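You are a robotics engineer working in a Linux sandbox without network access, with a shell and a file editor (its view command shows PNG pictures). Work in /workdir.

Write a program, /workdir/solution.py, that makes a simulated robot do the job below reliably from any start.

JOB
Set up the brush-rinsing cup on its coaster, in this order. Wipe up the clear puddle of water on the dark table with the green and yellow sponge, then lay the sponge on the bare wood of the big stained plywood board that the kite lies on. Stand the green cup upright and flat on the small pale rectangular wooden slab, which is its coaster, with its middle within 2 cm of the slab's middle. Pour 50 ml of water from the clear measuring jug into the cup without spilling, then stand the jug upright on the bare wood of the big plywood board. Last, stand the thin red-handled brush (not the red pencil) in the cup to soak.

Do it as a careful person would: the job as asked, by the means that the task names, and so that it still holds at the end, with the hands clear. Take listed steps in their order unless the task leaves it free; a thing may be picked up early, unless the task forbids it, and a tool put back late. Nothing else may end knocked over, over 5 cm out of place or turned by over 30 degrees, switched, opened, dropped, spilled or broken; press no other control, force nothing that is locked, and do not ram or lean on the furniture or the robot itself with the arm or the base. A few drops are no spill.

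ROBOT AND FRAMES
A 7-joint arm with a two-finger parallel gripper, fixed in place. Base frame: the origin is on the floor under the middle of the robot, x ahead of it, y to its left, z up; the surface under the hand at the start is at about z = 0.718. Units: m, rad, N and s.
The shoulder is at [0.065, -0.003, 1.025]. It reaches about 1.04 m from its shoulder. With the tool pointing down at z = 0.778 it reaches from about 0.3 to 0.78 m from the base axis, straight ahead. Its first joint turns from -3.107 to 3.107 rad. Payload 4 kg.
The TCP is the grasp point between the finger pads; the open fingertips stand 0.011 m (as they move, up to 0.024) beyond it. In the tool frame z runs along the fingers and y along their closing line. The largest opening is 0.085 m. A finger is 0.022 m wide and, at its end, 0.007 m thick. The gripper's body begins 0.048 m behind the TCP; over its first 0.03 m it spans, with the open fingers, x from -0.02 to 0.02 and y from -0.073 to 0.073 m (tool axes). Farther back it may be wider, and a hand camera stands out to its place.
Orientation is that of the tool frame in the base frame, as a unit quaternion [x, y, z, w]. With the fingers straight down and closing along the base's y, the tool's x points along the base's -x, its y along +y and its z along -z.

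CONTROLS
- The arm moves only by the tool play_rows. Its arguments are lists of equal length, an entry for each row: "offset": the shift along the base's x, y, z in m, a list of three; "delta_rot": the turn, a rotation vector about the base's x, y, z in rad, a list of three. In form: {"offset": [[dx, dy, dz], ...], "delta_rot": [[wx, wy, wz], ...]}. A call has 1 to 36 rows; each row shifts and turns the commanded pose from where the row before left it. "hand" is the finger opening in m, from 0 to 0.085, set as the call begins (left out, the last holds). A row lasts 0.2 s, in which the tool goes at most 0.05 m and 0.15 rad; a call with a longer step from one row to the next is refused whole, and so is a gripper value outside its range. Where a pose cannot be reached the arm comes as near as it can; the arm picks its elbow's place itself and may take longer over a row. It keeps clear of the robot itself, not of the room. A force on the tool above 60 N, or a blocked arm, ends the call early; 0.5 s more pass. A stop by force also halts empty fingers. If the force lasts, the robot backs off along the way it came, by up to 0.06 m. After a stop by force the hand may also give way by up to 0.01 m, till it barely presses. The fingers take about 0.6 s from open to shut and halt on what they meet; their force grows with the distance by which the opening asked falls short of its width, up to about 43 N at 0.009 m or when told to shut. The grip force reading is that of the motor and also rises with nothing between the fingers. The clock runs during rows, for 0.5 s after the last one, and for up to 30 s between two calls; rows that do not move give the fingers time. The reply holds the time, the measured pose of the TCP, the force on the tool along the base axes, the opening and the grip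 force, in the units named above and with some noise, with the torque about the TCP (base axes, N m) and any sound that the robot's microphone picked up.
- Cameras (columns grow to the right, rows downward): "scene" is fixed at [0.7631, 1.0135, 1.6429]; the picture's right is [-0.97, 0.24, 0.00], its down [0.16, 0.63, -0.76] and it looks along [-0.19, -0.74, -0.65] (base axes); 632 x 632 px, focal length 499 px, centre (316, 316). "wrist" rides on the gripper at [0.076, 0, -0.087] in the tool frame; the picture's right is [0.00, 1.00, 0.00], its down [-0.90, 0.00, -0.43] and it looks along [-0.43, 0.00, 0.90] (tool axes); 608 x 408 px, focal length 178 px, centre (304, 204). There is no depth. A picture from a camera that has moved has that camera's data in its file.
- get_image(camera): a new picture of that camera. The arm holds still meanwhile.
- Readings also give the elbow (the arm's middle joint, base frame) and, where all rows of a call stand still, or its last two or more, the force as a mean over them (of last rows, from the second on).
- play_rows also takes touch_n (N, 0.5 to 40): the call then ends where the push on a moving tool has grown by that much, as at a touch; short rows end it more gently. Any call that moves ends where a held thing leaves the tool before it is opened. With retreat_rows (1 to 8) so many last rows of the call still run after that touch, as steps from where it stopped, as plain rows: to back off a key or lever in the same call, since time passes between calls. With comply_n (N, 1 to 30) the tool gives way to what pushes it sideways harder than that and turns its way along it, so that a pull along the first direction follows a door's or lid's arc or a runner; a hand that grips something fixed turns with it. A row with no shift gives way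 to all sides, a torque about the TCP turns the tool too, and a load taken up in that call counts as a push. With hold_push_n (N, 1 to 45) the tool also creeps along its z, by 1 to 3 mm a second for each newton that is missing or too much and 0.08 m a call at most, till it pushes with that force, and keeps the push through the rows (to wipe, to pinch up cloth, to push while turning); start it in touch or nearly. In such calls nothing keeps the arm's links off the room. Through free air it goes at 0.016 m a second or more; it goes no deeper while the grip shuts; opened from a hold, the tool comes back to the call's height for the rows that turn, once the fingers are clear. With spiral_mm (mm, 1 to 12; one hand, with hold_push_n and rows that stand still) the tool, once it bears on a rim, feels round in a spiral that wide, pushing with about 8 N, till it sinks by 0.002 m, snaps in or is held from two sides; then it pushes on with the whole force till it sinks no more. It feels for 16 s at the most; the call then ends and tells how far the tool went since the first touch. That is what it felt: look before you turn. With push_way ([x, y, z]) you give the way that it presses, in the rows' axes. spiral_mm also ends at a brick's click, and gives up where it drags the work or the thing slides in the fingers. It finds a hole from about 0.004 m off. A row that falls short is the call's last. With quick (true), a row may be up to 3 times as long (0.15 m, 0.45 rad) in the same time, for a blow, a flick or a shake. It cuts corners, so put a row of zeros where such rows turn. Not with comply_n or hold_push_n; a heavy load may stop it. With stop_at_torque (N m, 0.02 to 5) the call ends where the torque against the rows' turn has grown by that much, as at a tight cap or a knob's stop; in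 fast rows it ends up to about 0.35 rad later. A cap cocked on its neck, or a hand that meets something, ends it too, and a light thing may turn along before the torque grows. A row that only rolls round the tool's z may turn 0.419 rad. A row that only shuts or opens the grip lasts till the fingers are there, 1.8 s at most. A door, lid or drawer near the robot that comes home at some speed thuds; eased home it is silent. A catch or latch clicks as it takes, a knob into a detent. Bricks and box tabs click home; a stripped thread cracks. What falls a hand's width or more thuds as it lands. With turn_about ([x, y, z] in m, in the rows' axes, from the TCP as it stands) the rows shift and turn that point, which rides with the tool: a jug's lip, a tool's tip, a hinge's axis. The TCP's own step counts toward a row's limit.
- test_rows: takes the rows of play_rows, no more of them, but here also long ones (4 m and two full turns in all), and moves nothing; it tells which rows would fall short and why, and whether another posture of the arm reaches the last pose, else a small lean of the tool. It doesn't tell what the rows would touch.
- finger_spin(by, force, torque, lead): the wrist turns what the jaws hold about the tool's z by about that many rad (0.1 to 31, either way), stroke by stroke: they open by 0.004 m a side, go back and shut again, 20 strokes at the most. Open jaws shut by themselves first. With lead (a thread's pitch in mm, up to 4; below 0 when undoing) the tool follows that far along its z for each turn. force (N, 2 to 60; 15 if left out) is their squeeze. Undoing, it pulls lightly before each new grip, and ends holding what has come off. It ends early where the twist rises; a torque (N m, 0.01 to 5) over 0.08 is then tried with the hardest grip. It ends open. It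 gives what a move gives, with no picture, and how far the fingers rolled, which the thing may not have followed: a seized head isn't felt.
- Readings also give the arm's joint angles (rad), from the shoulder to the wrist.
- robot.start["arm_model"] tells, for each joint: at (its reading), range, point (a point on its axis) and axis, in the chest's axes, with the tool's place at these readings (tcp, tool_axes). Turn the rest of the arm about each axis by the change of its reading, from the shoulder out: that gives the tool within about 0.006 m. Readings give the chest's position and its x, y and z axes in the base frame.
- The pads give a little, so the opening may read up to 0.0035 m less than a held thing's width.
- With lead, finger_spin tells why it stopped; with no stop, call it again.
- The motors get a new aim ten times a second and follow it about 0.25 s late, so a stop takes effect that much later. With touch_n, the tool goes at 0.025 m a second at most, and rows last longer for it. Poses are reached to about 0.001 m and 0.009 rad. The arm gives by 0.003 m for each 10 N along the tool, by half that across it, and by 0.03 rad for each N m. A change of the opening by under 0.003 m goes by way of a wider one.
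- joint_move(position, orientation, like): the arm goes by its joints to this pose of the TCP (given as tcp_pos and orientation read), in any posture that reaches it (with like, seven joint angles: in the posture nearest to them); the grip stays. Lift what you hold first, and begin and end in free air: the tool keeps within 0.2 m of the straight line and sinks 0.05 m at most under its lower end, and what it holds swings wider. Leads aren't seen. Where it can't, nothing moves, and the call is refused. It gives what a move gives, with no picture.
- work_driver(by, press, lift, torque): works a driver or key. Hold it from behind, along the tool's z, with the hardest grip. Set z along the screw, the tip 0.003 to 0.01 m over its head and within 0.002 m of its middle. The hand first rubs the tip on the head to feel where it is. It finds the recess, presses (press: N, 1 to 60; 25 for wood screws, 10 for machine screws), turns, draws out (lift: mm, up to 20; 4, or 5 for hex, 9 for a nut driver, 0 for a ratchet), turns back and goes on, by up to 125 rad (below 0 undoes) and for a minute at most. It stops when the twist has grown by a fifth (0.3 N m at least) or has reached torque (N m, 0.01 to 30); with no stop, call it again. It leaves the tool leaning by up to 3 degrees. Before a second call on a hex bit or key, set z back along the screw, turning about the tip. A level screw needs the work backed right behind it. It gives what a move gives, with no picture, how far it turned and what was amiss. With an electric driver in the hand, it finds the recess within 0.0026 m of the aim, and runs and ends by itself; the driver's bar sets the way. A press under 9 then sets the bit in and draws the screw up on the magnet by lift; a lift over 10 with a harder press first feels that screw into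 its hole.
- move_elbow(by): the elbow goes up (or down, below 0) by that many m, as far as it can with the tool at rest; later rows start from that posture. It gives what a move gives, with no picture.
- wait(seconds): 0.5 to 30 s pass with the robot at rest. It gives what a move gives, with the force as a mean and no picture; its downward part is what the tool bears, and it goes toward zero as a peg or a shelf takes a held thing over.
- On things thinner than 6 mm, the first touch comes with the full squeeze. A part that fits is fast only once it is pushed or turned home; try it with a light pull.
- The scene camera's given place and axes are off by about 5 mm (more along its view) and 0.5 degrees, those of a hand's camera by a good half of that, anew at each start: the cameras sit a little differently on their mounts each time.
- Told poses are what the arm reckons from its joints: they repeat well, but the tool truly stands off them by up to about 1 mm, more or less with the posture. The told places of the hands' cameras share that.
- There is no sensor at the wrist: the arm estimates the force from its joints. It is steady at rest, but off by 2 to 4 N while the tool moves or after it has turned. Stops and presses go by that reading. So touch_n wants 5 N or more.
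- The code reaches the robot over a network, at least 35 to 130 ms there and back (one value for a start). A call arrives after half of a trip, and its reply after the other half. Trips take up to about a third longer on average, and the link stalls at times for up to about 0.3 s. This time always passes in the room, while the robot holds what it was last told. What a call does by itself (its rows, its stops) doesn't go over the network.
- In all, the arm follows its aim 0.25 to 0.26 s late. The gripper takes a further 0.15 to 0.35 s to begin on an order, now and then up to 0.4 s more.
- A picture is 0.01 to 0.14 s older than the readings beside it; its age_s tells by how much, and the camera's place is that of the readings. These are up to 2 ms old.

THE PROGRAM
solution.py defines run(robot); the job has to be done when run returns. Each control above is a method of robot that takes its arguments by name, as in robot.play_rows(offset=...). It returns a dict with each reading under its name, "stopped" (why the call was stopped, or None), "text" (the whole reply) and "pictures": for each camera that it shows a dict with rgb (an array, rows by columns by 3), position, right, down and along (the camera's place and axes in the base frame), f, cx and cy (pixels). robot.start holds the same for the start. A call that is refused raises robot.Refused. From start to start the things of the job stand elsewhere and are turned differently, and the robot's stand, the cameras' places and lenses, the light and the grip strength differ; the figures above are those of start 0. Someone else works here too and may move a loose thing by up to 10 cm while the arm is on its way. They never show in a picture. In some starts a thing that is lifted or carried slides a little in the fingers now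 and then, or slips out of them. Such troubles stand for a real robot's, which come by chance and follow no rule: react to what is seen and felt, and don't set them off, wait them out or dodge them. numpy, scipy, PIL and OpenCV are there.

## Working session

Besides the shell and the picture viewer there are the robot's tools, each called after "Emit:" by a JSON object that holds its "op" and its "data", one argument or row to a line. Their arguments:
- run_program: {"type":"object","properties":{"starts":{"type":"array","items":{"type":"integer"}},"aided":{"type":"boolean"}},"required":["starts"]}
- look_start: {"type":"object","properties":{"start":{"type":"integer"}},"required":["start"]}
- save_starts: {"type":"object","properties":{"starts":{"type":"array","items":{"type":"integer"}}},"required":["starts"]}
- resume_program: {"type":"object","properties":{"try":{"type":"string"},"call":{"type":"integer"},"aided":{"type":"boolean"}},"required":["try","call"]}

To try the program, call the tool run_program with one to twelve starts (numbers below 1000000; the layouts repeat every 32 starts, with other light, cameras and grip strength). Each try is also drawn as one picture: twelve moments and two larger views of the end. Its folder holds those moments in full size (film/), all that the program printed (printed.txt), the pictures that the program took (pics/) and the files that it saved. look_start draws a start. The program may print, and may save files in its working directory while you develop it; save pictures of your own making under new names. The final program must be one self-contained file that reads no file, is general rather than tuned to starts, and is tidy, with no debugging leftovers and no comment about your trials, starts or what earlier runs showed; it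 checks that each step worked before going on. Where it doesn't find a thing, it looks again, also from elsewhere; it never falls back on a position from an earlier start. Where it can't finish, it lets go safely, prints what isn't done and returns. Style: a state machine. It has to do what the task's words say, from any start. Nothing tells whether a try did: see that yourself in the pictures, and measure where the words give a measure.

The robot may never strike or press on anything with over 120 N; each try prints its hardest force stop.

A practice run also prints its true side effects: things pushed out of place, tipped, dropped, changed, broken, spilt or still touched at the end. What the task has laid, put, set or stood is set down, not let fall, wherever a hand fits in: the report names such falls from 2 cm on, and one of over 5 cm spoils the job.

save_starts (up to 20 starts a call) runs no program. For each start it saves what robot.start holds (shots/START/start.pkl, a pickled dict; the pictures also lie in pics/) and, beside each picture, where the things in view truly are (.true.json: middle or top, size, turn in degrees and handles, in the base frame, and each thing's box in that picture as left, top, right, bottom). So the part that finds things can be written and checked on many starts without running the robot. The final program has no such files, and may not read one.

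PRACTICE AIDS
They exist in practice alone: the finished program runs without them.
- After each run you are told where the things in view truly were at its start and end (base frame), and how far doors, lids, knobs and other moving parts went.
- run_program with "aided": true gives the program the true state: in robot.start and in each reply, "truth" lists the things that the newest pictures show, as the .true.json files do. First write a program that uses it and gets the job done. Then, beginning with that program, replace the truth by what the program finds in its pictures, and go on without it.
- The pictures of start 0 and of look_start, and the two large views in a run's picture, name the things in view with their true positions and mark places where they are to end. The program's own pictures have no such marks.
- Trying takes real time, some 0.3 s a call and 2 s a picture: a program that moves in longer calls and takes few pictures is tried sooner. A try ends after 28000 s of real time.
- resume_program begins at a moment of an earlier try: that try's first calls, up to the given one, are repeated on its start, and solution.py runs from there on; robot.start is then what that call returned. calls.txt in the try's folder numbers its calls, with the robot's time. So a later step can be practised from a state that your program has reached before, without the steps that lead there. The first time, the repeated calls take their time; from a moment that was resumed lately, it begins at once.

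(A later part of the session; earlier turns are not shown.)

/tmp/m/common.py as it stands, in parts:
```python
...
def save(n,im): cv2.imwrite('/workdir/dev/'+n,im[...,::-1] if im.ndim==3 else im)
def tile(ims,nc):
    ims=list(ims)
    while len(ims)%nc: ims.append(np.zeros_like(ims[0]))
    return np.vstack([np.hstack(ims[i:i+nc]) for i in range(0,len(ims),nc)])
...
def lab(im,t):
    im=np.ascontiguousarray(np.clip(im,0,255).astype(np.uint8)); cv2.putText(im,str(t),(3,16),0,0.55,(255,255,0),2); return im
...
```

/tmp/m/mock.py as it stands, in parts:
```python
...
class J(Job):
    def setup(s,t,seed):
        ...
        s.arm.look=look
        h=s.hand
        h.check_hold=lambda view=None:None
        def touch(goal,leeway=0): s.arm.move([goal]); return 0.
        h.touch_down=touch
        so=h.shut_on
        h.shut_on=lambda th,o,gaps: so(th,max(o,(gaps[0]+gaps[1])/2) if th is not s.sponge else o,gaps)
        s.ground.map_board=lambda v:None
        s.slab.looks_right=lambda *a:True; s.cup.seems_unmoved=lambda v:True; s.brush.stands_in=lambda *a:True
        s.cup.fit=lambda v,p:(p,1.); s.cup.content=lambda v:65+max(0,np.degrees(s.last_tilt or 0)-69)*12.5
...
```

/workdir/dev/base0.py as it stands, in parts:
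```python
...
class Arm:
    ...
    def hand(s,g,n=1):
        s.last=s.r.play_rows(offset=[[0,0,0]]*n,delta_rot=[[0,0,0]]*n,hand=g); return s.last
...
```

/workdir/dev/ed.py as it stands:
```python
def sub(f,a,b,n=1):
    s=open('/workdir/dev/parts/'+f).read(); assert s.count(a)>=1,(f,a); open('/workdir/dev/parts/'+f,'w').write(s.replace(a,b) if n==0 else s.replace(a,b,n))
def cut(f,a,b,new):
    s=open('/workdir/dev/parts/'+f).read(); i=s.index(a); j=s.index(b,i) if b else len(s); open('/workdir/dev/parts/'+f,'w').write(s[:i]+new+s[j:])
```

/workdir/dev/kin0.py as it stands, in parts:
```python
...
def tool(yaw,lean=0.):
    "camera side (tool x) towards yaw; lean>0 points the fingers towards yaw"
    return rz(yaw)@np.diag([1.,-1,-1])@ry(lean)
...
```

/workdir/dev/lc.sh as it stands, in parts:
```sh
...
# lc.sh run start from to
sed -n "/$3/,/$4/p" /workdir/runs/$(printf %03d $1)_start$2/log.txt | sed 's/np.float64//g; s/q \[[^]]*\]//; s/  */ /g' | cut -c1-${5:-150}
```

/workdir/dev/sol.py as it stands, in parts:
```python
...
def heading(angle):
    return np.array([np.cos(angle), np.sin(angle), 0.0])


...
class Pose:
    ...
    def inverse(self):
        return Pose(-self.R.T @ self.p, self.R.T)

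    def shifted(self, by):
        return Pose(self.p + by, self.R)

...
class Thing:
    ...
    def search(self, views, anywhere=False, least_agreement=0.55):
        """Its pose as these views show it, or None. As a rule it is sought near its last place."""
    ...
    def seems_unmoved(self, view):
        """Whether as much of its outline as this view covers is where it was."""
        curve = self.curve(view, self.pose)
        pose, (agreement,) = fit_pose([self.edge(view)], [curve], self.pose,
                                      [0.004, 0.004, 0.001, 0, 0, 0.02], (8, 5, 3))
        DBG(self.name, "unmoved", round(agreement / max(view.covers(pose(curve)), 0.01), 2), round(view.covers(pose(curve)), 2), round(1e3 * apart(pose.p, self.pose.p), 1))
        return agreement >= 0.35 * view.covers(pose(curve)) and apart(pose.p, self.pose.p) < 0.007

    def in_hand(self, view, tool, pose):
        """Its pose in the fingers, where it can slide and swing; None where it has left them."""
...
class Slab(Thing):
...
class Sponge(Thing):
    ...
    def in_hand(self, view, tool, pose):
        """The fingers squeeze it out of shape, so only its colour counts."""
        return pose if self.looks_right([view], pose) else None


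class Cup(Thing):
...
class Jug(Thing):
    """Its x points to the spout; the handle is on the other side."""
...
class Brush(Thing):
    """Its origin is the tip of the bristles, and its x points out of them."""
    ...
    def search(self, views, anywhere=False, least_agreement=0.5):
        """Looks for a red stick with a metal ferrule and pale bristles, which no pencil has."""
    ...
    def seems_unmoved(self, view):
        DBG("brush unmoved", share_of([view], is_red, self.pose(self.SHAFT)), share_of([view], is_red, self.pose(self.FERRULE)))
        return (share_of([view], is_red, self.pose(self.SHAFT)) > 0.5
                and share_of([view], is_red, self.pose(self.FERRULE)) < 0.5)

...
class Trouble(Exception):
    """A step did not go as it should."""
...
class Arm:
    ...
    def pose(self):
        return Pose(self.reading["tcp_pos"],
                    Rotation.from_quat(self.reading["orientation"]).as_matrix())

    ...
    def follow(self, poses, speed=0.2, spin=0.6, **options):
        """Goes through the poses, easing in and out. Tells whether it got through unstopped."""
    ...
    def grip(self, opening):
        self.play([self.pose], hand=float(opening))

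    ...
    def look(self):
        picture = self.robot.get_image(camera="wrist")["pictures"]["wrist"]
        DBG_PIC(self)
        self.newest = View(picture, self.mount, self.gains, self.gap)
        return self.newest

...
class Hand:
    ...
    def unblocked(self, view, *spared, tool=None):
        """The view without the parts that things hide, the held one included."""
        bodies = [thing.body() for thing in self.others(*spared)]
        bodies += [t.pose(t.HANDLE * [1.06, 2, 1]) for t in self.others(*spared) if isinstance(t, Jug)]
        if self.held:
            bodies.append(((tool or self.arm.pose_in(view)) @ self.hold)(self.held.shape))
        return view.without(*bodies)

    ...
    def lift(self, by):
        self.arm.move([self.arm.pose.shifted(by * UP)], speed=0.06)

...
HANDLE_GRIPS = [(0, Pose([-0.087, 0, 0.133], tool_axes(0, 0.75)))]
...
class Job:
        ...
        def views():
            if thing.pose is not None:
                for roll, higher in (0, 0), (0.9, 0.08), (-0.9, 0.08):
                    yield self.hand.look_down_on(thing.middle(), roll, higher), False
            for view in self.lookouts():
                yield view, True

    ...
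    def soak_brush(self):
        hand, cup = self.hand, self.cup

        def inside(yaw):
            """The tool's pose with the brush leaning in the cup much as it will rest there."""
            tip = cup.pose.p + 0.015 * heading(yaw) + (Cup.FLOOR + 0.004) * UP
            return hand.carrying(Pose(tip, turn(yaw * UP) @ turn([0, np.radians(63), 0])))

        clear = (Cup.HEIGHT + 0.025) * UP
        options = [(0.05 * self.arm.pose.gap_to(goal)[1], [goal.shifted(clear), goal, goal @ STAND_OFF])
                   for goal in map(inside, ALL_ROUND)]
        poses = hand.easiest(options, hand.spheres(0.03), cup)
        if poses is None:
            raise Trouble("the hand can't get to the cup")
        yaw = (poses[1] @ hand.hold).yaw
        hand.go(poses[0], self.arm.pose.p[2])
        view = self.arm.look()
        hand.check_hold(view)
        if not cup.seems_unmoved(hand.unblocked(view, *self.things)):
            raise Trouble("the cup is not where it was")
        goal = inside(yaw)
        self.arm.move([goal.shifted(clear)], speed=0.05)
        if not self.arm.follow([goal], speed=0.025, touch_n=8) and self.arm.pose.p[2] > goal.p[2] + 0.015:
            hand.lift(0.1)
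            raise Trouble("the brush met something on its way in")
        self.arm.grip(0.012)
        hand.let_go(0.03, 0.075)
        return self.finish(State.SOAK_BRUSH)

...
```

```bash
cd /workdir/dev; cat > t6.py <<'E'
from common import *
import sol
from sol import *
L=[]; sol.DBG=lambda *a:L.append(a)
def test(th,v,tag):
    p=th.pose; ok=th.seems_unmoved(v); d=L[-1]; fp=[]
    for r in (.012,.025,.06):
        n=0
        for a in np.arange(0,6.2,.4):
            th.pose=p.shifted(r*heading(a)); n+=bool(th.seems_unmoved(v))
        fp.append(n)
    th.pose=p; print(tag,ok,[round(float(x),2) for x in d if not isinstance(x,str)],'false unmoved of 16:',fp)
for run,cupv,idx,jug,sp,br in [((12,7),23,[32,38,53],(26,27),(9,10),(50,51)),((12,8),22,[31,37,46],(25,26),(8,9),(43,44)),((12,19),31,[40,46,55],(34,35),(8,9),(52,53))]:
    V=views(run); slab=Slab(); slab.pose=slab.search(V[:8]); cup=Cup(slab); cup.pose=cup.search([V[cupv]])
    for i in idx: test(cup,V[i],f'{run} cup {i}')
    for th,(a,b) in (Jug(),jug),(Sponge(slab),sp),(Brush(),br):
        th.pose=th.search([V[a]]); th.pose=th.search([V[b]]); test(th,V[b],f'{run} {th.name} {b}')
    j=Jug()
    for i in (jug[1]+1,idx[0],idx[0]+1):
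        v=V[i]; j.in_hand(v,v.tool,v.tool@HANDLE_GRIPS[0][1].inverse()); print(L[-1])
E
python t6.py 2>&1 | sed 's/np.float64//g'; cat mock.out
```

```text
(12, 7) cup 32 True [0.98, 0.7, 0.5] false unmoved of 16: [0, 0, 0]
(12, 7) cup 38 True [0.98, 0.7, 0.5] false unmoved of 16: [0, 0, 0]
(12, 7) cup 53 True [0.81, 0.81, 2.0] false unmoved of 16: [0, 0, 0]
(12, 7) jug 27 True [0.92, 1.0, 0.9] false unmoved of 16: [0, 1, 1]
(12, 7) sponge 10 True [0.91, 1.0, 0.8] false unmoved of 16: [1, 0, 0]
(12, 7) brush 51 True [1.0, 0.0] false unmoved of 16: [1, 1, 0]
('jug', 'in hand', (0.95), array([0.9, 1.1, 0.2]), array([ 0.21, -1.08, -0.02]))
('jug', 'in hand', (0.86), array([ 0.6,  1.1, -1. ]), array([ 0.4 , -1.19,  0.1 ]))
('jug', 'in hand', (0.86), array([-0. ,  1.6,  1.9]), array([ 0.89, -0.27, -0.24]))
(12, 8) cup 31 True [0.97, 0.74, 0.3] false unmoved of 16: [0, 0, 0]
(12, 8) cup 37 True [0.97, 0.74, 0.1] false unmoved of 16: [0, 0, 0]
(12, 8) cup 46 True [0.82, 0.88, 0.9] false unmoved of 16: [0, 0, 0]
(12, 8) jug 26 True [0.89, 1.0, 0.1] false unmoved of 16: [0, 4, 0]
(12, 8) sponge 9 True [0.76, 1.0, 0.5] false unmoved of 16: [0, 1, 0]
(12, 8) brush 44 True [1.0, 0.0] false unmoved of 16: [3, 0, 0]
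('jug', 'in hand', (0.94), array([ 0.1,  1.2, -1.4]), array([-0.08, -0.44, -0.31]))
('jug', 'in hand', (0.88), array([ 0.2,  0.2, -2.8]), array([ 0.13, -1.06,  0.2 ]))
('jug', 'in hand', (0.91), array([-0.3,  1.2, -0.3]), array([ 0.53, -0.11, -0.67]))
(12, 19) cup 40 True [1.0, 1.0, 0.7] false unmoved of 16: [0, 0, 0]
(12, 19) cup 46 True [1.0, 1.0, 0.6] false unmoved of 16: [0, 0, 0]
(12, 19) cup 55 True [0.86, 0.16, 1.5] false unmoved of 16: [0, 2, 6]
(12, 19) jug 35 True [0.86, 1.0, 0.2] false unmoved of 16: [0, 6, 8]
(12, 19) sponge 9 True [0.91, 1.0, 0.0] false unmoved of 16: [3, 0, 0]
(12, 19) brush 53 True [1.0, 0.0] false unmoved of 16: [1, 1, 0]
('jug', 'in hand', (0.97), array([ 0.5,  1. , -1.8]), array([ 0.84, -0.53, -0.36]))
('jug', 'in hand', (0.88), array([ 1.7,  0. , -0.2]), array([  0.35, -10.9 ,  -0.17]))
('jug', 'in hand', (0.87), array([ 0.5, -0.8,  1.9]), array([  0.15, -10.19,  -0.06]))
```

```bash
cd /workdir/dev; cat > t7.py <<'E'
from common import *
import sol
from sol import *
ims=[]
for run,i in [((12,19),55),((12,19),35),((12,19),19),((12,19),53)]:
    v=views(run)[i]; im=v.rgb.copy()*1.3; e=cv2.morphologyEx(v.open,cv2.MORPH_GRADIENT,np.ones((2,2)))>0; im[e]=(255,0,0); ims.append(lab(im,f'{i} gap {v.gap}'))
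save('a.png',tile(ims,2))
E
python t7.py
```

```text
(no output)
```

View /workdir/dev/a.png

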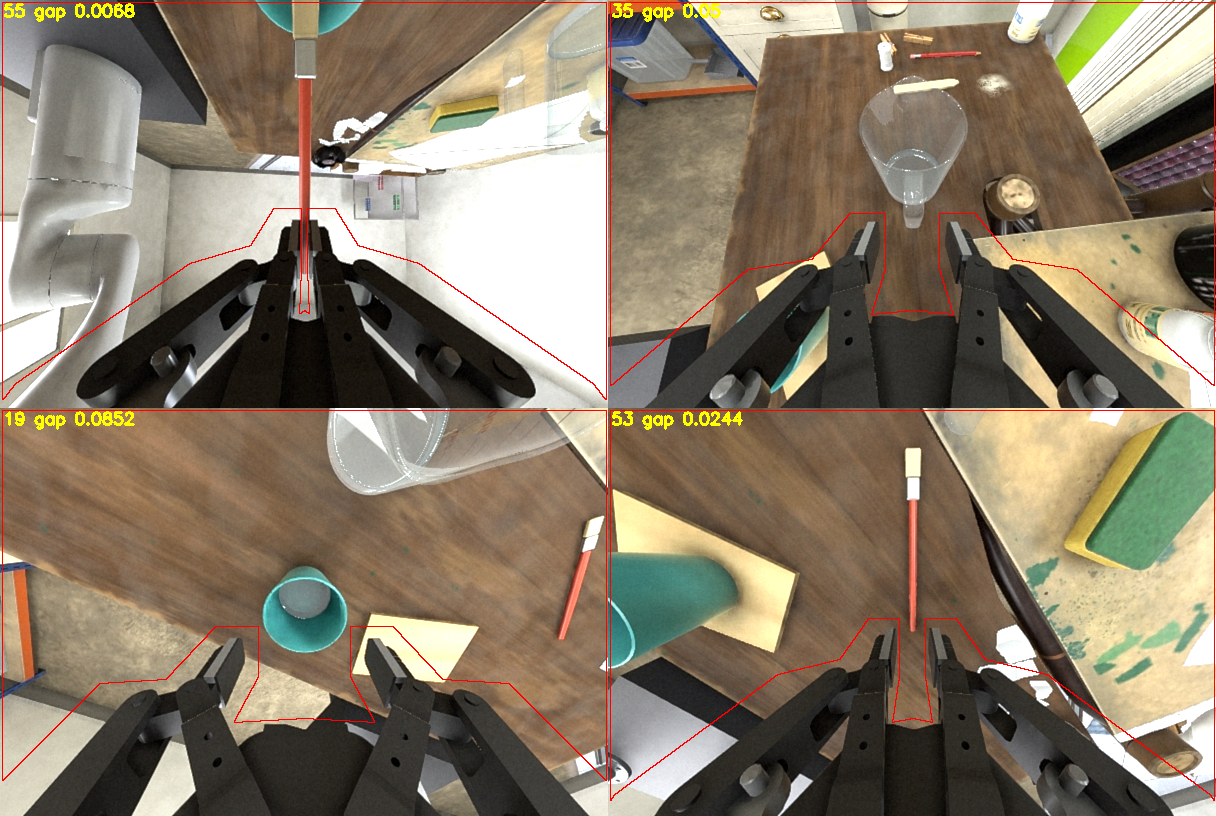

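```bash
cd /workdir/dev; cat > e1.py <<'E'
from ed import *
T='30_things.py'; J='60_job.py'
sub(T,'agreement >= 0.35 * view.covers','agreement >= 0.5 * view.covers')
cut(J,'        if not self.arm.follow([goal], speed=0.025, touch_n=8) and','        self.arm.grip(0.012)','''        self.arm.follow([goal], speed=0.025, touch_n=8)
        if (self.arm.pose.p[2] > goal.p[2] + 0.015
                or not cup.seems_unmoved(hand.unblocked(self.arm.look(), *self.things))):
            hand.lift(0.1)
            raise Trouble("the brush did not get into the cup")
''')
E
python e1.py; sh build.sh; cp sol.py ../solution.py; sed -i 's/s.cup.seems_unmoved=lambda v:True;/Thing.seems_unmoved=Brush.seems_unmoved=lambda *a:True;/' mock.py; cat mock.out; timeout 300 python mock.py "[(1,0),(2,0)]"
```

```text
2 runs; longest 12 turn 2 shift 0
```

Emit:
{"op": "run_program", "data": {
  "starts": [2,4,6,10,11,45]
}}

```text
start 2: the program ran to its end; ended at 376 s after 201 calls; force stops 0; side effects: none; picture: runs/013_start2/film.png
truly, at the start (base frame, m): sponge middle [0.352, -0.165, 0.734]; plywood work board top [0.91, -0.03, 0.72], turned -90.0 degrees; rinse cup middle [0.32, 0.4, 0.761], turned -90.0 degrees; dye sample board middle [0.35, 0.2, 0.722], turned -90.0 degrees; measuring jug middle [0.555, 0.447, 0.79], turned 32.0 degrees; glue brush middle [0.452, 0.015, 0.721], turned -57.0 degrees
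truly, at the end (base frame, m): sponge middle [0.697, 0.004, 0.736]; plywood work board top [0.91, -0.03, 0.72], turned -90.0 degrees; rinse cup middle [0.349, 0.201, 0.77], turned -91.0 degrees; dye sample board middle [0.35, 0.2, 0.722], turned -90.0 degrees; measuring jug middle [0.688, 0.182, 0.792], turned -130.0 degrees; glue brush middle [0.337, 0.222, 0.802], turned -59.0 degrees; paper offcut middle [0.552, -0.07, 0.719], its own corners [[0.532, -0.057, 0.723], [0.535, -0.094, 0.719], [0.567, -0.105, 0.718], [0.568, -0.046, 0.718]], 100% lying open; paper scrap middle [0.713, 0.083, 0.721], its own corners [[0.7, 0.087, 0.72], [0.715, 0.07, 0.72], [0.724, 0.076, 0.72], [0.712, 0.097, 0.72]], 100% lying open; paper offcut middle [0.522, -0.103, 0.719], its own corners [[0.5, -0.073, 0.718], [0.469, -0.096, 0.718], [0.558, -0.136, 0.718], [0.555, -0.103, 0.718]], 100% lying open; paper offcut middle [0.547, -0.164, 0.72], its own corners [[0.542, -0.139, 0.718], [0.533, -0.18, 0.718], [0.558, -0.173, 0.72], [0.559, -0.153, 0.718]], 100% lying open; paper offcut middle [0.49, -0.137, 0.72], its own corners [[0.468, -0.098, 0.718], [0.478, -0.15, 0.722], [0.507, -0.18, 0.718], [0.499, -0.076, 0.718]], 100% lying open; paper offcut middle [0.523, -0.185, 0.72], its own corners [[0.502, -0.177, 0.719], [0.507, -0.187, 0.719], [0.545, -0.2, 0.718], [0.531, -0.178, 0.718]], 100% lying open; glue jar middle [0.818, 0.146, 0.766], turned -58.0 degrees; paper offcut middle [0.485, -0.208, 0.72], its own corners [[0.449, -0.194, 0.718], [0.46, -0.22, 0.718], [0.494, -0.223, 0.721], [0.518, -0.195, 0.718]], 100% lying open; line spool middle [0.505, -0.278, 0.738], turned -70.0 degrees; small open bag middle [0.505, -0.278, 0.734]
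Poured 47 ml.
Could not take the brush: the brush is not to be found
The job is done.

start 4: the program ran to its end; ended at 368 s after 187 calls; force stops 0; side effects: none; picture: runs/013_start4/film.png
truly, at the start (base frame, m): sponge middle [0.408, -0.119, 0.734]; plywood work board top [0.91, -0.03, 0.72], turned -90.0 degrees; rinse cup middle [0.326, 0.391, 0.761], turned 103.0 degrees; dye sample board middle [0.35, 0.2, 0.722], turned -90.0 degrees; measuring jug middle [0.548, 0.3, 0.79], turned -39.0 degrees; glue brush middle [0.451, -0.007, 0.721], turned 2.0 degrees; paper offcut middle [0.49, -0.137, 0.72], its own corners [[0.468, -0.098, 0.718], [0.478, -0.15, 0.722], [0.507, -0.18, 0.718], [0.499, -0.076, 0.718]], 100% lying open; paper offcut middle [0.485, -0.208, 0.72], its own corners [[0.449, -0.194, 0.718], [0.46, -0.22, 0.718], [0.494, -0.223, 0.721], [0.518, -0.195, 0.718]], 100% lying open; paper offcut middle [0.522, -0.103, 0.719], its own corners [[0.5, -0.073, 0.718], [0.469, -0.096, 0.718], [0.558, -0.136, 0.718], [0.555, -0.103, 0.718]], 100% lying open; paper offcut middle [0.523, -0.185, 0.72], its own corners [[0.502, -0.177, 0.719], [0.507, -0.187, 0.719], [0.545, -0.2, 0.718], [0.531, -0.178, 0.718]], 100% lying open; line spool middle [0.505, -0.278, 0.738], turned -70.0 degrees; paper offcut middle [0.547, -0.164, 0.72], its own corners [[0.542, -0.139, 0.718], [0.533, -0.18, 0.718], [0.558, -0.173, 0.72], [0.559, -0.153, 0.718]], 100% lying open; small open bag middle [0.505, -0.278, 0.734]; paper offcut middle [0.552, -0.07, 0.719], its own corners [[0.532, -0.057, 0.723], [0.535, -0.094, 0.719], [0.567, -0.105, 0.718], [0.568, -0.046, 0.718]], 100% lying open
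truly, at the end (base frame, m): sponge middle [0.7, 0.006, 0.736]; plywood work board top [0.91, -0.03, 0.72], turned -90.0 degrees; rinse cup middle [0.349, 0.201, 0.77], turned 105.0 degrees; dye sample board middle [0.35, 0.2, 0.722], turned -90.0 degrees; measuring jug middle [0.679, 0.199, 0.792], turned 163.0 degrees; glue brush middle [0.329, 0.214, 0.802], turned -32.0 degrees; paper offcut middle [0.552, -0.07, 0.719], its own corners [[0.532, -0.057, 0.723], [0.535, -0.094, 0.719], [0.567, -0.105, 0.718], [0.568, -0.046, 0.718]], 100% lying open; paper scrap middle [0.713, 0.083, 0.721], its own corners [[0.7, 0.087, 0.72], [0.715, 0.07, 0.72], [0.724, 0.076, 0.72], [0.712, 0.097, 0.72]], 100% lying open; paper offcut middle [0.522, -0.103, 0.719], its own corners [[0.5, -0.073, 0.718], [0.469, -0.096, 0.718], [0.558, -0.136, 0.718], [0.555, -0.103, 0.718]], 100% lying open; paper offcut middle [0.547, -0.164, 0.72], its own corners [[0.542, -0.139, 0.718], [0.533, -0.18, 0.718], [0.558, -0.173, 0.72], [0.559, -0.153, 0.718]], 100% lying open; paper offcut middle [0.49, -0.137, 0.72], its own corners [[0.468, -0.098, 0.718], [0.478, -0.15, 0.722], [0.507, -0.18, 0.718], [0.499, -0.076, 0.718]], 100% lying open; paper offcut middle [0.523, -0.185, 0.72], its own corners [[0.502, -0.177, 0.719], [0.507, -0.187, 0.719], [0.545, -0.2, 0.718], [0.531, -0.178, 0.718]], 100% lying open; glue jar middle [0.818, 0.146, 0.766], turned -58.0 degrees; paper offcut middle [0.485, -0.208, 0.72], its own corners [[0.449, -0.194, 0.718], [0.46, -0.22, 0.718], [0.494, -0.223, 0.721], [0.518, -0.195, 0.718]], 100% lying open; line spool middle [0.505, -0.278, 0.738], turned -70.0 degrees; small open bag middle [0.505, -0.278, 0.734]
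Poured 48 ml.
The job is done.

start 6: the program ran to its end; ended at 380 s after 186 calls; force stops 0; side effects: none; picture: runs/013_start6/film.png
truly, at the start (base frame, m): sponge middle [0.306, -0.237, 0.734]; plywood work board top [0.91, -0.08, 0.72], turned -90.0 degrees; rinse cup middle [0.32, 0.35, 0.761], turned -90.0 degrees; dye sample board middle [0.35, 0.15, 0.722], turned -90.0 degrees; measuring jug middle [0.549, 0.366, 0.79], turned 94.0 degrees; glue brush middle [0.351, -0.079, 0.721], turned -162.0 degrees; paper offcut middle [0.49, -0.187, 0.72], its own corners [[0.468, -0.148, 0.718], [0.478, -0.2, 0.722], [0.507, -0.23, 0.718], [0.499, -0.126, 0.718]], 100% lying open; paper offcut middle [0.485, -0.258, 0.72], its own corners [[0.449, -0.244, 0.718], [0.46, -0.27, 0.718], [0.494, -0.273, 0.721], [0.518, -0.245, 0.718]], 100% lying open; line spool middle [0.505, -0.328, 0.738], turned -70.0 degrees; paper offcut middle [0.522, -0.153, 0.719], its own corners [[0.5, -0.123, 0.718], [0.469, -0.146, 0.718], [0.558, -0.186, 0.718], [0.555, -0.153, 0.718]], 100% lying open; paper offcut middle [0.523, -0.235, 0.72], its own corners [[0.502, -0.227, 0.719], [0.507, -0.237, 0.719], [0.545, -0.25, 0.718], [0.531, -0.228, 0.718]], 100% lying open; small open bag middle [0.505, -0.328, 0.734]; paper offcut middle [0.547, -0.214, 0.72], its own corners [[0.542, -0.189, 0.718], [0.533, -0.23, 0.718], [0.558, -0.223, 0.72], [0.559, -0.203, 0.718]], 100% lying open; paper offcut middle [0.552, -0.12, 0.719], its own corners [[0.532, -0.107, 0.723], [0.535, -0.144, 0.719], [0.567, -0.155, 0.718], [0.568, -0.096, 0.718]], 100% lying open
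truly, at the end (base frame, m): sponge middle [0.7, -0.046, 0.736]; plywood work board top [0.91, -0.08, 0.72], turned -90.0 degrees; rinse cup middle [0.352, 0.15, 0.77], turned -91.0 degrees; dye sample board middle [0.35, 0.15, 0.722], turned -90.0 degrees; measuring jug middle [0.675, 0.145, 0.792], turned 159.0 degrees; glue brush middle [0.369, 0.133, 0.802], turned 131.0 degrees; paper offcut middle [0.552, -0.12, 0.719], its own corners [[0.532, -0.107, 0.723], [0.535, -0.144, 0.719], [0.567, -0.155, 0.718], [0.568, -0.096, 0.718]], 100% lying open; paper scrap middle [0.713, 0.033, 0.721], its own corners [[0.7, 0.037, 0.72], [0.715, 0.02, 0.72], [0.724, 0.026, 0.72], [0.712, 0.047, 0.72]], 100% lying open; paper offcut middle [0.522, -0.153, 0.719], its own corners [[0.5, -0.123, 0.718], [0.469, -0.146, 0.718], [0.558, -0.186, 0.718], [0.555, -0.153, 0.718]], 100% lying open; paper offcut middle [0.547, -0.214, 0.72], its own corners [[0.542, -0.189, 0.718], [0.533, -0.23, 0.718], [0.558, -0.223, 0.72], [0.559, -0.203, 0.718]], 100% lying open; paper offcut middle [0.49, -0.187, 0.72], its own corners [[0.468, -0.148, 0.718], [0.478, -0.2, 0.722], [0.507, -0.23, 0.718], [0.499, -0.126, 0.718]], 100% lying open; glue jar middle [0.818, 0.096, 0.766], turned -58.0 degrees; paper offcut middle [0.523, -0.235, 0.72], its own corners [[0.502, -0.227, 0.719], [0.507, -0.237, 0.719], [0.545, -0.25, 0.718], [0.531, -0.228, 0.718]], 100% lying open; paper offcut middle [0.485, -0.258, 0.72], its own corners [[0.449, -0.244, 0.718], [0.46, -0.27, 0.718], [0.494, -0.273, 0.721], [0.518, -0.245, 0.718]], 100% lying open; line spool middle [0.505, -0.328, 0.738], turned -70.0 degrees; small open bag middle [0.505, -0.328, 0.734]
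Poured 50 ml.
The job is done.

start 10: the program ran to its end; ended at 335 s after 174 calls; force stops 0; side effects: jug is still touched; picture: runs/013_start10/film.png
truly, at the start (base frame, m): sponge middle [0.282, -0.281, 0.734]; plywood work board top [0.91, -0.08, 0.72], turned -90.0 degrees; rinse cup middle [0.32, 0.35, 0.761], turned -90.0 degrees; dye sample board middle [0.336, 0.163, 0.722], turned 138.0 degrees; measuring jug middle [0.319, 0.487, 0.79], turned -8.0 degrees; glue brush middle [0.502, 0.009, 0.721], turned 92.0 degrees
truly, at the end (base frame, m): sponge middle [0.699, -0.039, 0.736]; plywood work board top [0.91, -0.08, 0.72], turned -90.0 degrees; rinse cup middle [0.29, 0.19, 0.77], turned -92.0 degrees; dye sample board middle [0.331, 0.172, 0.722], turned 138.0 degrees; measuring jug middle [0.323, 0.464, 0.906], turned -76.0 degrees; glue brush middle [0.502, 0.009, 0.721], turned 92.0 degrees; thread spool middle [0.485, 0.67, 0.739], turned -90.0 degrees; bamboo paper folder middle [0.57, 0.595, 0.721], turned 3.0 degrees; clothes peg middle [0.495, 0.74, 0.723], turned -70.0 degrees
Poured 48 ml.
Could not stand the jug on the board: the jug came to bear too high up
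Could not put down what the hand holds: the arm was stopped: stopped in row 15: the arm was blocked (hand on something outside); the commanded pose is now the measured one
Could not put down what the hand holds: the arm was stopped: stopped in row 6: the arm was blocked (hand on something outside); the commanded pose is now the measured one
Could not put down what the hand holds: the arm was stopped: stopped in row 4: the arm was blocked (hand on something outside); the commanded pose is now the measured one
Could not put down what the hand holds: the arm was stopped: stopped in row 6: the arm was blocked (forearm on something outside); the commanded pose is now the measured one
Could not put down what the hand holds: the arm was stopped: stopped in row 4: the arm was blocked; the commanded pose is now the measured one
Could not put down what the hand holds: the arm was stopped: stopped in row 4: the arm was blocked (forearm on something outside); the commanded pose is now the measured one
Could not put down what the hand holds: the arm was stopped: stopped in row 5: the arm was blocked (forearm on something outside); the commanded pose is now the measured one
Could not put down what the hand holds: the arm was stopped: stopped in row 5: the arm was blocked (forearm on something outside); the commanded pose is now the measured one
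Could not let go safely: the arm was stopped: stopped in row 4: the arm was blocked (forearm on something outside); the commanded pose is now the measured one
Not done: stand the jug on the board; stand the brush in the cup

start 11: the program ran to its end; ended at 331 s after 173 calls; force stops 0; side effects: none; picture: runs/013_start11/film.png
truly, at the start (base frame, m): sponge middle [0.377, -0.066, 0.734]; plywood work board top [0.91, -0.03, 0.72], turned -90.0 degrees; rinse cup middle [0.32, 0.4, 0.761], turned -90.0 degrees; dye sample board middle [0.339, 0.213, 0.722], turned 148.0 degrees; measuring jug middle [0.357, 0.522, 0.79], turned -1.0 degrees; glue brush middle [0.553, 0.279, 0.721], turned -102.0 degrees
truly, at the end (base frame, m): sponge middle [0.699, 0.005, 0.736]; plywood work board top [0.91, -0.03, 0.72], turned -90.0 degrees; rinse cup middle [0.339, 0.212, 0.77], turned -89.0 degrees; dye sample board middle [0.339, 0.213, 0.722], turned 148.0 degrees; measuring jug middle [0.679, 0.184, 0.792], turned -152.0 degrees; glue brush middle [0.553, 0.279, 0.721], turned -102.0 degrees; paper offcut middle [0.49, -0.137, 0.72], its own corners [[0.468, -0.098, 0.718], [0.478, -0.15, 0.722], [0.507, -0.18, 0.718], [0.499, -0.076, 0.718]], 100% lying open; paper offcut middle [0.522, -0.103, 0.719], its own corners [[0.5, -0.073, 0.718], [0.469, -0.096, 0.718], [0.558, -0.136, 0.718], [0.555, -0.103, 0.718]], 100% lying open; paper offcut middle [0.485, -0.208, 0.72], its own corners [[0.449, -0.194, 0.718], [0.46, -0.22, 0.718], [0.494, -0.223, 0.721], [0.518, -0.195, 0.718]], 100% lying open; paper offcut middle [0.552, -0.07, 0.719], its own corners [[0.532, -0.057, 0.723], [0.535, -0.094, 0.719], [0.567, -0.105, 0.718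], [0.568, -0.046, 0.718]], 100% lying open; paper offcut middle [0.523, -0.185, 0.72], its own corners [[0.502, -0.177, 0.719], [0.507, -0.187, 0.719], [0.545, -0.2, 0.718], [0.531, -0.178, 0.718]], 100% lying open; paper offcut middle [0.547, -0.164, 0.72], its own corners [[0.542, -0.139, 0.718], [0.533, -0.18, 0.718], [0.558, -0.173, 0.72], [0.559, -0.153, 0.718]], 100% lying open; line spool middle [0.505, -0.278, 0.738], turned -70.0 degrees; small open bag middle [0.505, -0.278, 0.734]
Poured 54 ml.
Could not stand the jug on the board: there is no free way up
Could not take the jug: there is no free way up
Could not take the jug: there is no free way up
Could not take the jug: there is no free way up
Could not take the jug: there is no free way up
Could not take the jug: there is no free way up
Could not take the jug: there is no free way up
Could not let go safely: there is no free way up
Not done: stand the jug on the board; stand the brush in the cup

start 45: the program ran to its end; ended at 415 s after 222 calls; force stops 0; side effects: none; picture: runs/013_start45/film.png
truly, at the start (base frame, m): sponge middle [0.388, -0.023, 0.734]; plywood work board top [0.91, 0.02, 0.72], turned -90.0 degrees; rinse cup middle [0.32, 0.45, 0.761], turned -90.0 degrees; dye sample board middle [0.334, 0.261, 0.722], turned -96.0 degrees; measuring jug middle [0.54, 0.532, 0.79], turned 116.0 degrees; glue brush middle [0.523, 0.226, 0.722], turned -20.0 degrees
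truly, at the end (base frame, m): sponge middle [0.702, 0.059, 0.736]; plywood work board top [0.91, 0.02, 0.72], turned -90.0 degrees; rinse cup middle [0.335, 0.263, 0.77], turned -91.0 degrees; dye sample board middle [0.334, 0.261, 0.722], turned -96.0 degrees; measuring jug middle [0.683, 0.245, 0.792], turned 166.0 degrees; glue brush middle [0.313, 0.271, 0.802], turned -20.0 degrees; paper offcut middle [0.552, -0.02, 0.719], its own corners [[0.532, -0.007, 0.723], [0.535, -0.044, 0.719], [0.567, -0.055, 0.718], [0.568, 0.004, 0.718]], 100% lying open; paper scrap middle [0.713, 0.133, 0.721], its own corners [[0.7, 0.137, 0.72], [0.715, 0.12, 0.72], [0.724, 0.126, 0.72], [0.712, 0.147, 0.72]], 100% lying open; paper offcut middle [0.522, -0.053, 0.719], its own corners [[0.5, -0.023, 0.718], [0.469, -0.046, 0.718], [0.558, -0.086, 0.718], [0.555, -0.053, 0.718]], 100% lying open; paper offcut middle [0.547, -0.114, 0.72], its own corners [[0.542, -0.089, 0.718], [0.533, -0.13, 0.718], [0.558, -0.123, 0.72], [0.559, -0.103, 0.718]], 100% lying open; paper offcut middle [0.49, -0.087, 0.72], its own corners [[0.468, -0.048, 0.718], [0.478, -0.1, 0.722], [0.507, -0.13, 0.718], [0.499, -0.026, 0.718]], 100% lying open; glue jar middle [0.818, 0.196, 0.766], turned -58.0 degrees; paper offcut middle [0.523, -0.135, 0.72], its own corners [[0.502, -0.127, 0.719], [0.507, -0.137, 0.719], [0.545, -0.15, 0.718], [0.531, -0.128, 0.718]], 100% lying open; paper offcut middle [0.485, -0.158, 0.72], its own corners [[0.449, -0.144, 0.718], [0.46, -0.17, 0.718], [0.494, -0.173, 0.721], [0.518, -0.145, 0.718]], 100% lying open; line spool middle [0.505, -0.228, 0.738], turned -70.0 degrees; small open bag middle [0.505, -0.228, 0.734]
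Could not pour 50 ml into the cup: the arm was stopped: stopped in row 5: the arm was blocked (arm near the robot's body); the commanded pose is now the measured one
Poured 54 ml.
The job is done.
```

```bash
cd /workdir/dev; cat mock.out; for s in 10 11; do echo; grep pouring ../runs/013_start$s/log.txt; sed -n '/== STAND_JUG/,$p' ../runs/013_start$s/log.txt | sed 's/np.float64//g; s/  */ /g' | cut -c1-170 | head -22; done; echo; sed -n '/== POUR/,/== TAKE_JUG/p' ../runs/013_start45/log.txt | sed 's/np.float64//g; s/  */ /g' | cut -c1-170 | head -34
```

```text
31 160 slab [] (0.003, 'wipe') 7 ["stand the cup on its coaster: the hand can't set the cup down there", 'FAIL']
27 142 jug [] (0.005, 'wipe') 10 ['take the jug: a place above the table is out of reach', 'FAIL']
31 165 slab [] (0.003, 'wipe') 7 ["stand the cup on its coaster: the hand can't set the cup down there", 'FAIL']
352 runs; longest 14 turn 273 shift 48

pouring 100.0 -1
== STAND_JUG 284.5
easiest 0.67
 . 144 289.0 [0.6241, 0.0794, 0.929] F [0.5, 0.2, -1.3] g 0.0221 27.7 q [-0.7, 0.7, -0.8, 1.9, -0.5, 0.3, 1.4] 
 pic 46
 . 146 291.9 [0.6241, 0.0796, 0.8998] F [0.1, -0.2, 0.2] g 0.0221 27.3 q [-0.7, 0.8, -0.8, 1.9, -0.5, 0.2, 1.5] {'touch_n': 6} {'stopped in row 11': "toucht"}
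touch 0.0462
 . 147 292.8 [0.6238, 0.0799, 0.9075] F [0.8, 1.0, -2.5] g 0.0221 28.1 q [-0.7, 0.7, -0.8, 1.9, -0.5, 0.3, 1.5] 
 . 148 294.3 [0.6242, 0.0801, 0.9] F [0.8, 0.2, -1.2] g 0.0221 27.5 q [-0.7, 0.7, -0.8, 1.9, -0.5, 0.2, 1.5] {'touch_n': 6} {'stopped in row 5': "toucht"}
touch 0.0464
 . 149 296.2 [0.6238, 0.0798, 0.9395] F [0.5, -0.7, -0.9] g 0.0221 27.3 q [-0.7, 0.7, -0.8, 1.8, -0.5, 0.4, 1.4] 
PRINT Could not stand the jug on the board: the jug came to bear too high up
== RECOVER 296.2
 . 150 297.3 [0.6237, 0.0795, 0.9395] F [0.7, 0.2, -1.4] g 0.0221 27.9 q [-0.7, 0.7, -0.8, 1.8, -0.5, 0.4, 1.4] wait 
== PUT_BACK 297.3
 . 151 303.3 [0.321, 0.363, 0.9222] F [-2.2, 1.9, -2.5] g 0.0221 28.0 q [-0.3, 0.7, -1.0, 2.1, -0.4, 0.3, 1.5] 
 pic 47
jug in hand 0.88 [12.3 0.4 3.4] [ 0.1 -42.29 -0.06]
 . 153 307.2 [0.3223, 0.3588, 0.9092] F [-0.7, -0.3, -1.8] g 0.0221 28.2 q [-0.6, 1.7, -1.3, 2.2, -0.1, 0.2, 2.0] 
 pic 48
jug in hand 0.62 [19.8 -0.7 -5.6] [ -0.87 -26.83 5.38]
 . 155 311.3 [0.3244, 0.3608, 0.8758] F [0.6, 0.7, -2.4] g 0.0218 27.9 q [-0.7, 2.0, -1.2, 2.0, -0.1, 0.4, 2.2] {'touch_n': 6} {'the wrist leant on something, up to 69 N'
PRINT Could not put down what the hand holds: the arm was stopped: stopped in row 15: the arm was blocked (hand on something outside); the commanded pose is now the measu

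pouring 119.99999999999999 -1
== STAND_JUG 277.5
easiest 0.44
 . 143 284.7 [0.6129, 0.1485, 0.9181] F [1.3, 1.0, -4.8] g 0.0216 19.8 q [-0.9, 2.2, -1.6, 2.3, 0.1, -0.9, 2.1] {'the upper arm leant on something, up to 45 N': '', 'hard
 pic 46
 . 145 289.8 [0.6118, 0.1484, 0.8434] F [0.7, 1.2, -1.7] g 0.0216 19.7 q [-0.9, 1.9, -1.1, 2.2, 0.7, -1.0, 1.4] {'touch_n': 6} {'the upper arm leant on something, up to 3
touch 0.0032
 . 146 290.6 [0.6117, 0.1481, 0.8514] F [1.1, -0.9, -3.2] g 0.0216 20.4 q [-0.9, 1.9, -1.1, 2.2, 0.7, -1.0, 1.4] {'hardest press of base, trunk or arm so far': '36 N'}
 . 147 292.4 [0.6133, 0.1486, 0.8391] F [-0.3, 0.2, 0.0] g 0.0216 19.6 q [-0.9, 2.0, -1.1, 2.2, 0.7, -1.0, 1.4] {'touch_n': 6} {'hardest press of base, trunk or arm so fa
touch -0.0011
 . 148 293.1 [0.6133, 0.1487, 0.8402] F [-0.6, 0.0, -0.7] g 0.0216 19.9 q [-0.9, 1.9, -1.1, 2.2, 0.7, -1.0, 1.4] {'hardest press of base, trunk or arm so far': '36 N'}
 . 149 294.3 [0.6133, 0.1486, 0.8403] F [-0.7, 0.4, 0.9] g 0.0504 0.1 q [-0.9, 1.9, -1.1, 2.2, 0.7, -1.0, 1.4] {'hand': 0.05} {'hardest press of base, trunk or arm so far
 . 150 296.6 [0.5473, 0.1128, 0.8386] F [-1.0, 1.0, 1.8] g 0.0504 0.1 q [-1.1, 2.0, -0.9, 2.4, 0.9, -1.0, 1.4] {'hardest press of base, trunk or arm so far': '36 N'}
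PRINT Could not stand the jug on the board: there is no free way up
== RECOVER 296.6
 . 151 298.4 [0.5474, 0.113, 0.8386] F [-0.9, 1.0, 1.6] g 0.0504 0.1 q [-1.1, 2.0, -0.9, 2.4, 0.9, -1.0, 1.4] wait {'hardest press of base, trunk or arm so far': '36 N'}
 . 152 299.6 [0.5474, 0.113, 0.8386] F [-1.0, 0.9, 1.7] g 0.0751 0.0 q [-1.1, 2.0, -0.9, 2.4, 0.9, -1.0, 1.4] {'hand': 0.0754} {'hardest press of base, trunk or arm so fa
 . 153 301.3 [0.5114, 0.0939, 0.838] F [-1.1, 0.2, 0.3] g 0.0751 0.0 q [-1.2, 2.0, -0.8, 2.4, 0.9, -1.0, 1.4] {'hardest press of base, trunk or arm so far': '36 N'}
== TAKE_JUG 301.3
PRINT Could not take the jug: there is no free way up
== RECOVER 301.3
 . 154 303.1 [0.5118, 0.0939, 0.8381] F [-1.4, 0.1, 0.8] g 0.0751 0.1 q [-1.2, 2.0, -0.8, 2.4, 0.9, -1.0, 1.4] wait {'hardest press of base, trunk or arm so far': '36 N'}
 . 155 304.3 [0.5118, 0.0939, 0.8381] F [-1.0, 0.3, 1.0] g 0.0852 0.0 q [-1.2, 2.0, -0.8, 2.4, 0.9, -1.0, 1.4] {'hand': 0.085} {'hardest press of base, trunk or arm so fa

== POUR 201.3
easiest 0.05
pouring 0.0 1
 . 116 205.6 [0.209, 0.4346, 0.9584] F [4.2, -0.7, -5.6] g 0.0217 36.3 q [2.5, 1.1, 1.6, 1.8, -0.5, 0.9, -0.9] 
 pic 38
jug in hand 0.97 [-0.1 -0.1 0.3] [-0.09 0.08 0. ]
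 . 118 208.6 [0.2188, 0.4349, 1.0019] F [4.1, -0.5, -3.6] g 0.0217 36.0 q [2.3, 0.7, 1.5, 1.6, -0.5, 1.2, -0.8] 
 pic 39
jug in hand 0.88 [-0.3 0.2 0.1] [-0.04 0.11 -0.23]
 . 120 211.3 [0.2457, 0.4352, 0.984] F [3.6, -0.2, -5.9] g 0.0217 35.8 q [1.8, 0.7, 1.3, 1.5, -0.7, 1.4, -0.6] 
 . 121 212.8 [0.2453, 0.4352, 0.984] F [3.7, -0.3, -5.1] g 0.0217 35.9 q [1.9, 0.7, 1.3, 1.5, -0.7, 1.4, -0.6] wait 
 pic 40
jug in hand 0.94 [-0.4 -0. 0.3] [ 0.03 0.2 -0.13]
cup ((0.79), [0.3358, 0.2624, 0.727], (0.1), True) ((0.76), [0.3358, 0.2624, 0.727], (0.0), True)
slab ((0.51), [0.3348, 0.2585, 0.718], (-5.7), True) ((0.51), [0.3348, 0.2585, 0.718], (-5.7), True)
cup off centre 0.0006584671038608273
level [[0.8965, 0.0224], [0.9435, 0.0224], [0.9764, 0.0224]]
CONTENT 61.3 missing 50.0 after None
 . 123 218.3 [0.2259, 0.2631, 0.9771] F [4.4, -1.2, -5.4] g 0.0217 35.9 q [1.9, 0.6, 1.6, 1.9, -0.7, 1.5, -0.0] 
 pic 41
jug in hand 0.86 [ 0.5 0.8 -0.9] [ 0.41 -0.42 -0.12]
cup unmoved 1.0 0.68 0.4
 . 125 223.6 [0.2583, 0.2642, 0.9706] F [2.5, -1.2, -6.2] g 0.0217 35.6 q [1.5, 0.7, 1.4, 1.8, -0.7, 1.7, 0.1] 
 . 126 227.1 [0.2581, 0.2642, 0.9706] F [2.8, -1.6, -6.3] g 0.0217 36.0 q [1.5, 0.7, 1.4, 1.8, -0.7, 1.7, 0.1] wait 
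 . 127 230.5 [0.2247, 0.2634, 0.9756] F [4.9, -1.2, -4.4] g 0.0217 35.5 q [1.9, 0.6, 1.6, 1.9, -0.7, 1.5, -0.1] 
 . 128 232.0 [0.2248, 0.2634, 0.9757] F [4.5, -1.4, -4.3] g 0.0217 35.7 q [1.9, 0.6, 1.6, 1.9, -0.7, 1.5, -0.1] wait 
 . 129 236.4 [0.2436, 0.4342, 0.983] F [3.1, -1.6, -3.7] g 0.0217 35.9 q [1.9, 0.9, 1.6, 1.5, -0.9, 1.6, -0.4] 
 . 130 237.9 [0.2435, 0.4344, 0.9833] F [3.0, -1.9, -4.3] g 0.0217 35.7 q [1.9, 0.9, 1.6, 1.5, -0.9, 1.6, -0.4] wait 
 pic 42
jug in hand 0.92 [-0.7 -0.9 1. ] [-0.44 0.5 0.12]
cup ((0.79), [0.336, 0.2624, 0.727], (0.1), True) ((0.76), [0.336, 0.2624, 0.727], (0.0), True)
slab ((0.51), [0.335, 0.2585, 0.718], (-5.8), True) ((0.51), [0.335, 0.2585, 0.718], (-5.8), True)
cup off centre 0.0005244436476168189
level [[0.9166, 0.0277], [0.9235, 0.0277], [0.9966, 0.0277]]
```

View /workdir/runs/013_start10/film.png

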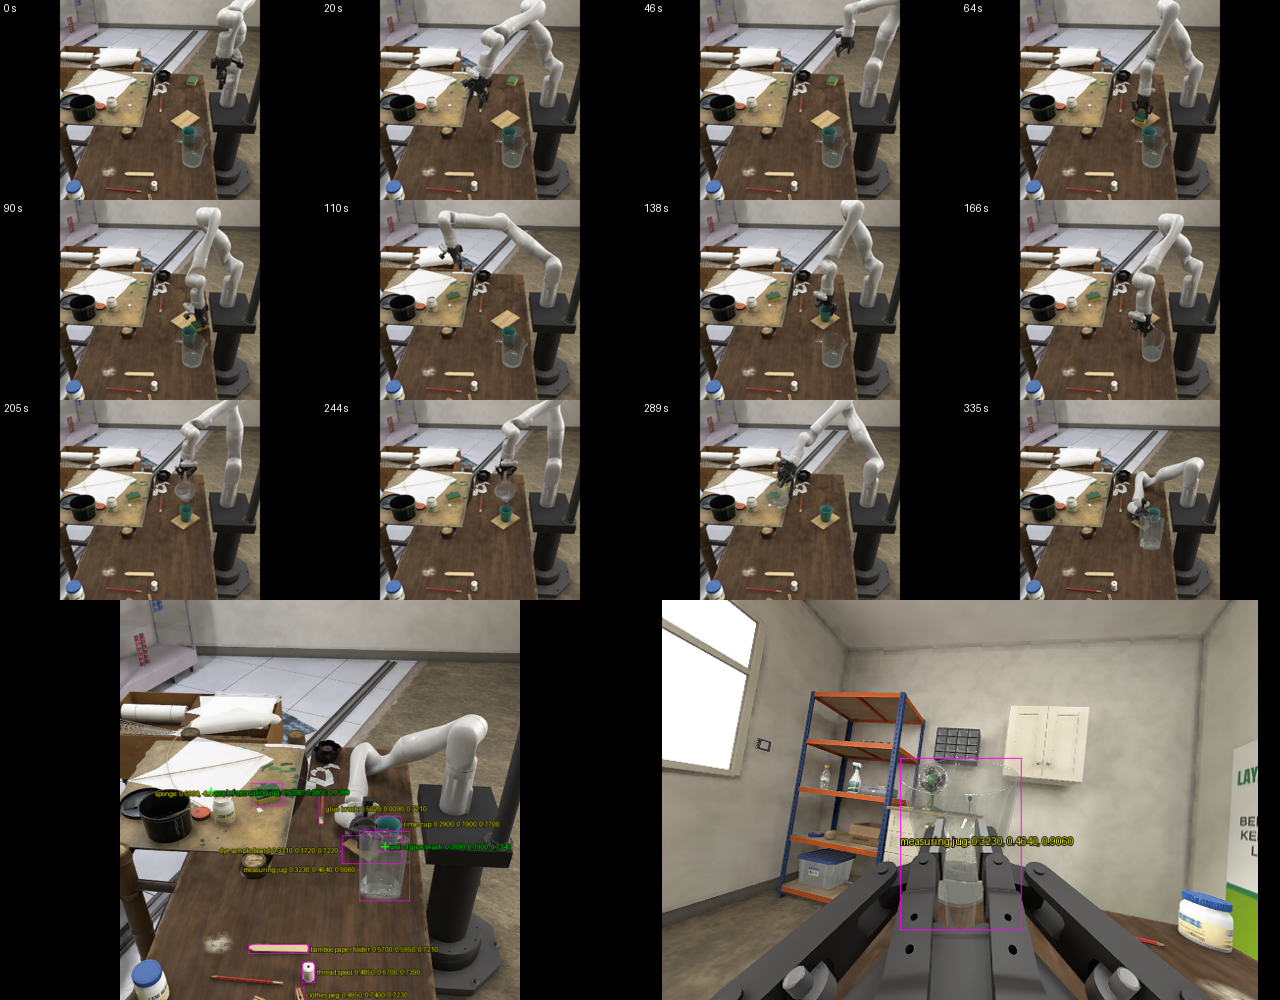

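```bash
cd /workdir/dev; for s in 2 4 6 10 11 45; do echo "start $s: $(grep -h 'g 0.02[12]' ../runs/013_start$s/log.txt | sed 's/.* g \(0.02[0-9]*\) \([0-9.]*\) .*/\2/' | sed -n 3p) N"; grep -h "jug in hand\|== POUR\|== STAND_JUG\|CONTENT" ../runs/013_start$s/log.txt | sed 's/\[ */[/g; s/  */ /g; s/jug in hand \([0-9.]*\) \[\([^ ]*\) [^ ]* \([^] ]*\) *\] \[[^ ]* \([^ ]*\).*/\4/; s/CONTENT \([0-9.]*\).*after/C\1@/' | tr '\n' ' '; echo; done; grep -h "unmoved" ../runs/013*/log.txt | awk '{k=$1; v=$3; if(!(k in m)||v<m[k]) m[k]=v; if($5>d[k]) d[k]=$5} END{for(k in m) print k,m[k],d[k]}'; grep -h "cup in hand\|brush in hand" ../runs/013*/log.txt | sed 's/  */ /g' | tr '\n' ';'
cat > t7.py <<'E'
from common import *
ims=[]
for run,idx in [((13,10),[45,46,47]),((13,11),[44,45,46])]:
    V=views(run)
    for i in idx: ims.append(lab(V[i].rgb[:,60:548]*1.2,f'{run} {i}'))
save('a.png',tile(ims,3))
E
python t7.py
```

```text
start 2: 33.2 N
-0.73 == POUR 181.8 0.18 0.32 -0.01 C63.4@ None -1.04 1.04 C73.5@ 70.0 -1.13 1.23 C88.5@ 71.79 -1.24 1. C110.8@ 73.56 -0.15 == STAND_JUG 276.4 
start 4: 33.4 N
-0.54 == POUR 200.2 -0.08 0.17 0.31 C64.8@ None -0.54 0.25 C81.0@ 70.0 -0.29 0.81 C104.9@ 71.79 -0.75 0.75 C113.2@ 72.49 -0.59 == STAND_JUG 297.8 
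start 6: 38.4 N
-0.2 == POUR 198.1 -0.21 0.24 0.51 C63.6@ None -0.89 0.8 C83.2@ 70.0 -0.84 0.43 C99.1@ 71.79 -0.48 0.94 C113.8@ 72.82 -0.78 == STAND_JUG 299.8 
start 10: 27.5 N
-0.82 == POUR 185.3 0.11 0.18 0.74 C66.6@ None -1.64 1.53 C78.4@ 70.0 -1.99 1.94 C90.8@ 71.79 -1.6 1.56 C114.8@ 73.57 -0.6 == STAND_JUG 284.5 -42.29 -26.83 jug in hand 0.5 None None -6.26 
start 11: 19.5 N
-17.1 == POUR 182.1 -2.918e+01 0.04 -0.05 C61.8@ None -0.01 -1. C78.9@ 70.0 0.08 0.08 C98.1@ 71.79 0.08 -0.07 C116.0@ 72.77 -0.35 == STAND_JUG 277.5 
start 45: 36.3 N
-0.48 == POUR 201.3 0.08 0.11 0.2 C61.3@ None -0.42 0.5 C79.0@ 70.0 -0.46 0.22 0.01 -0.25 == POUR 302.4 -0.01 0.05 0.39 C100.7@ 71.79 -0.6 0.6 C114.8@ 72.54 -0.54 == STAND_JUG 345.3 
sponge 0.7 1.6
jug 0.57 2.2
cup 0.68 1.7
brush 1.0 
cup in hand 0.92 [-1.1 0.7 2. ] [-0.14 0.79 0.02];cup in hand 0.64 [-0.9 0. -0.1] [-0.04 0.6 0.02];cup in hand 0.95 [-0.8 0. 0.6] [0.17 0.01 0.04];cup in hand 0.95 [-0.6 0. 0.2] [0.01 0.35 0.03];cup in hand 0.97 [ 1.2 -0. 0.3] [-0.01 0.08 -0.02];cup in hand 0.97 [-0.6 0.1 0.2] [ 0. 0.47 -0. ];brush in hand 0.0015 0.96 74;brush in hand -0.0005 0.99 60;cup in hand 1.0 [-0.2 1. 0.3] [ 0.07 0.13 -0. ];cup in hand 0.93 [-0.3 -0.2 17.9] [ 0.83 1.03 -0.02];brush in hand 0.0015 1.03 87;brush in hand 0.0005 1.03 50;cup in hand 0.96 [ 0.2 0.3 -1.1] [0.13 0.07 0.03];cup in hand 0.96 [-0.2 0.1 -0. ] [0.13 0.16 0.02];brush in hand 0.0 1.06 88;brush in hand -0.0005 1.0 57;cup in hand 0.97 [-1.7 -0.7 0. ] [ 0.08 0.17 -0. ];cup in hand 0.97 [-0.5 -0.1 -0.1] [-0.07 0.44 -0.01];brush in hand 0.001 1.03 86;brush in hand -0.0005 0.97 70;
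```

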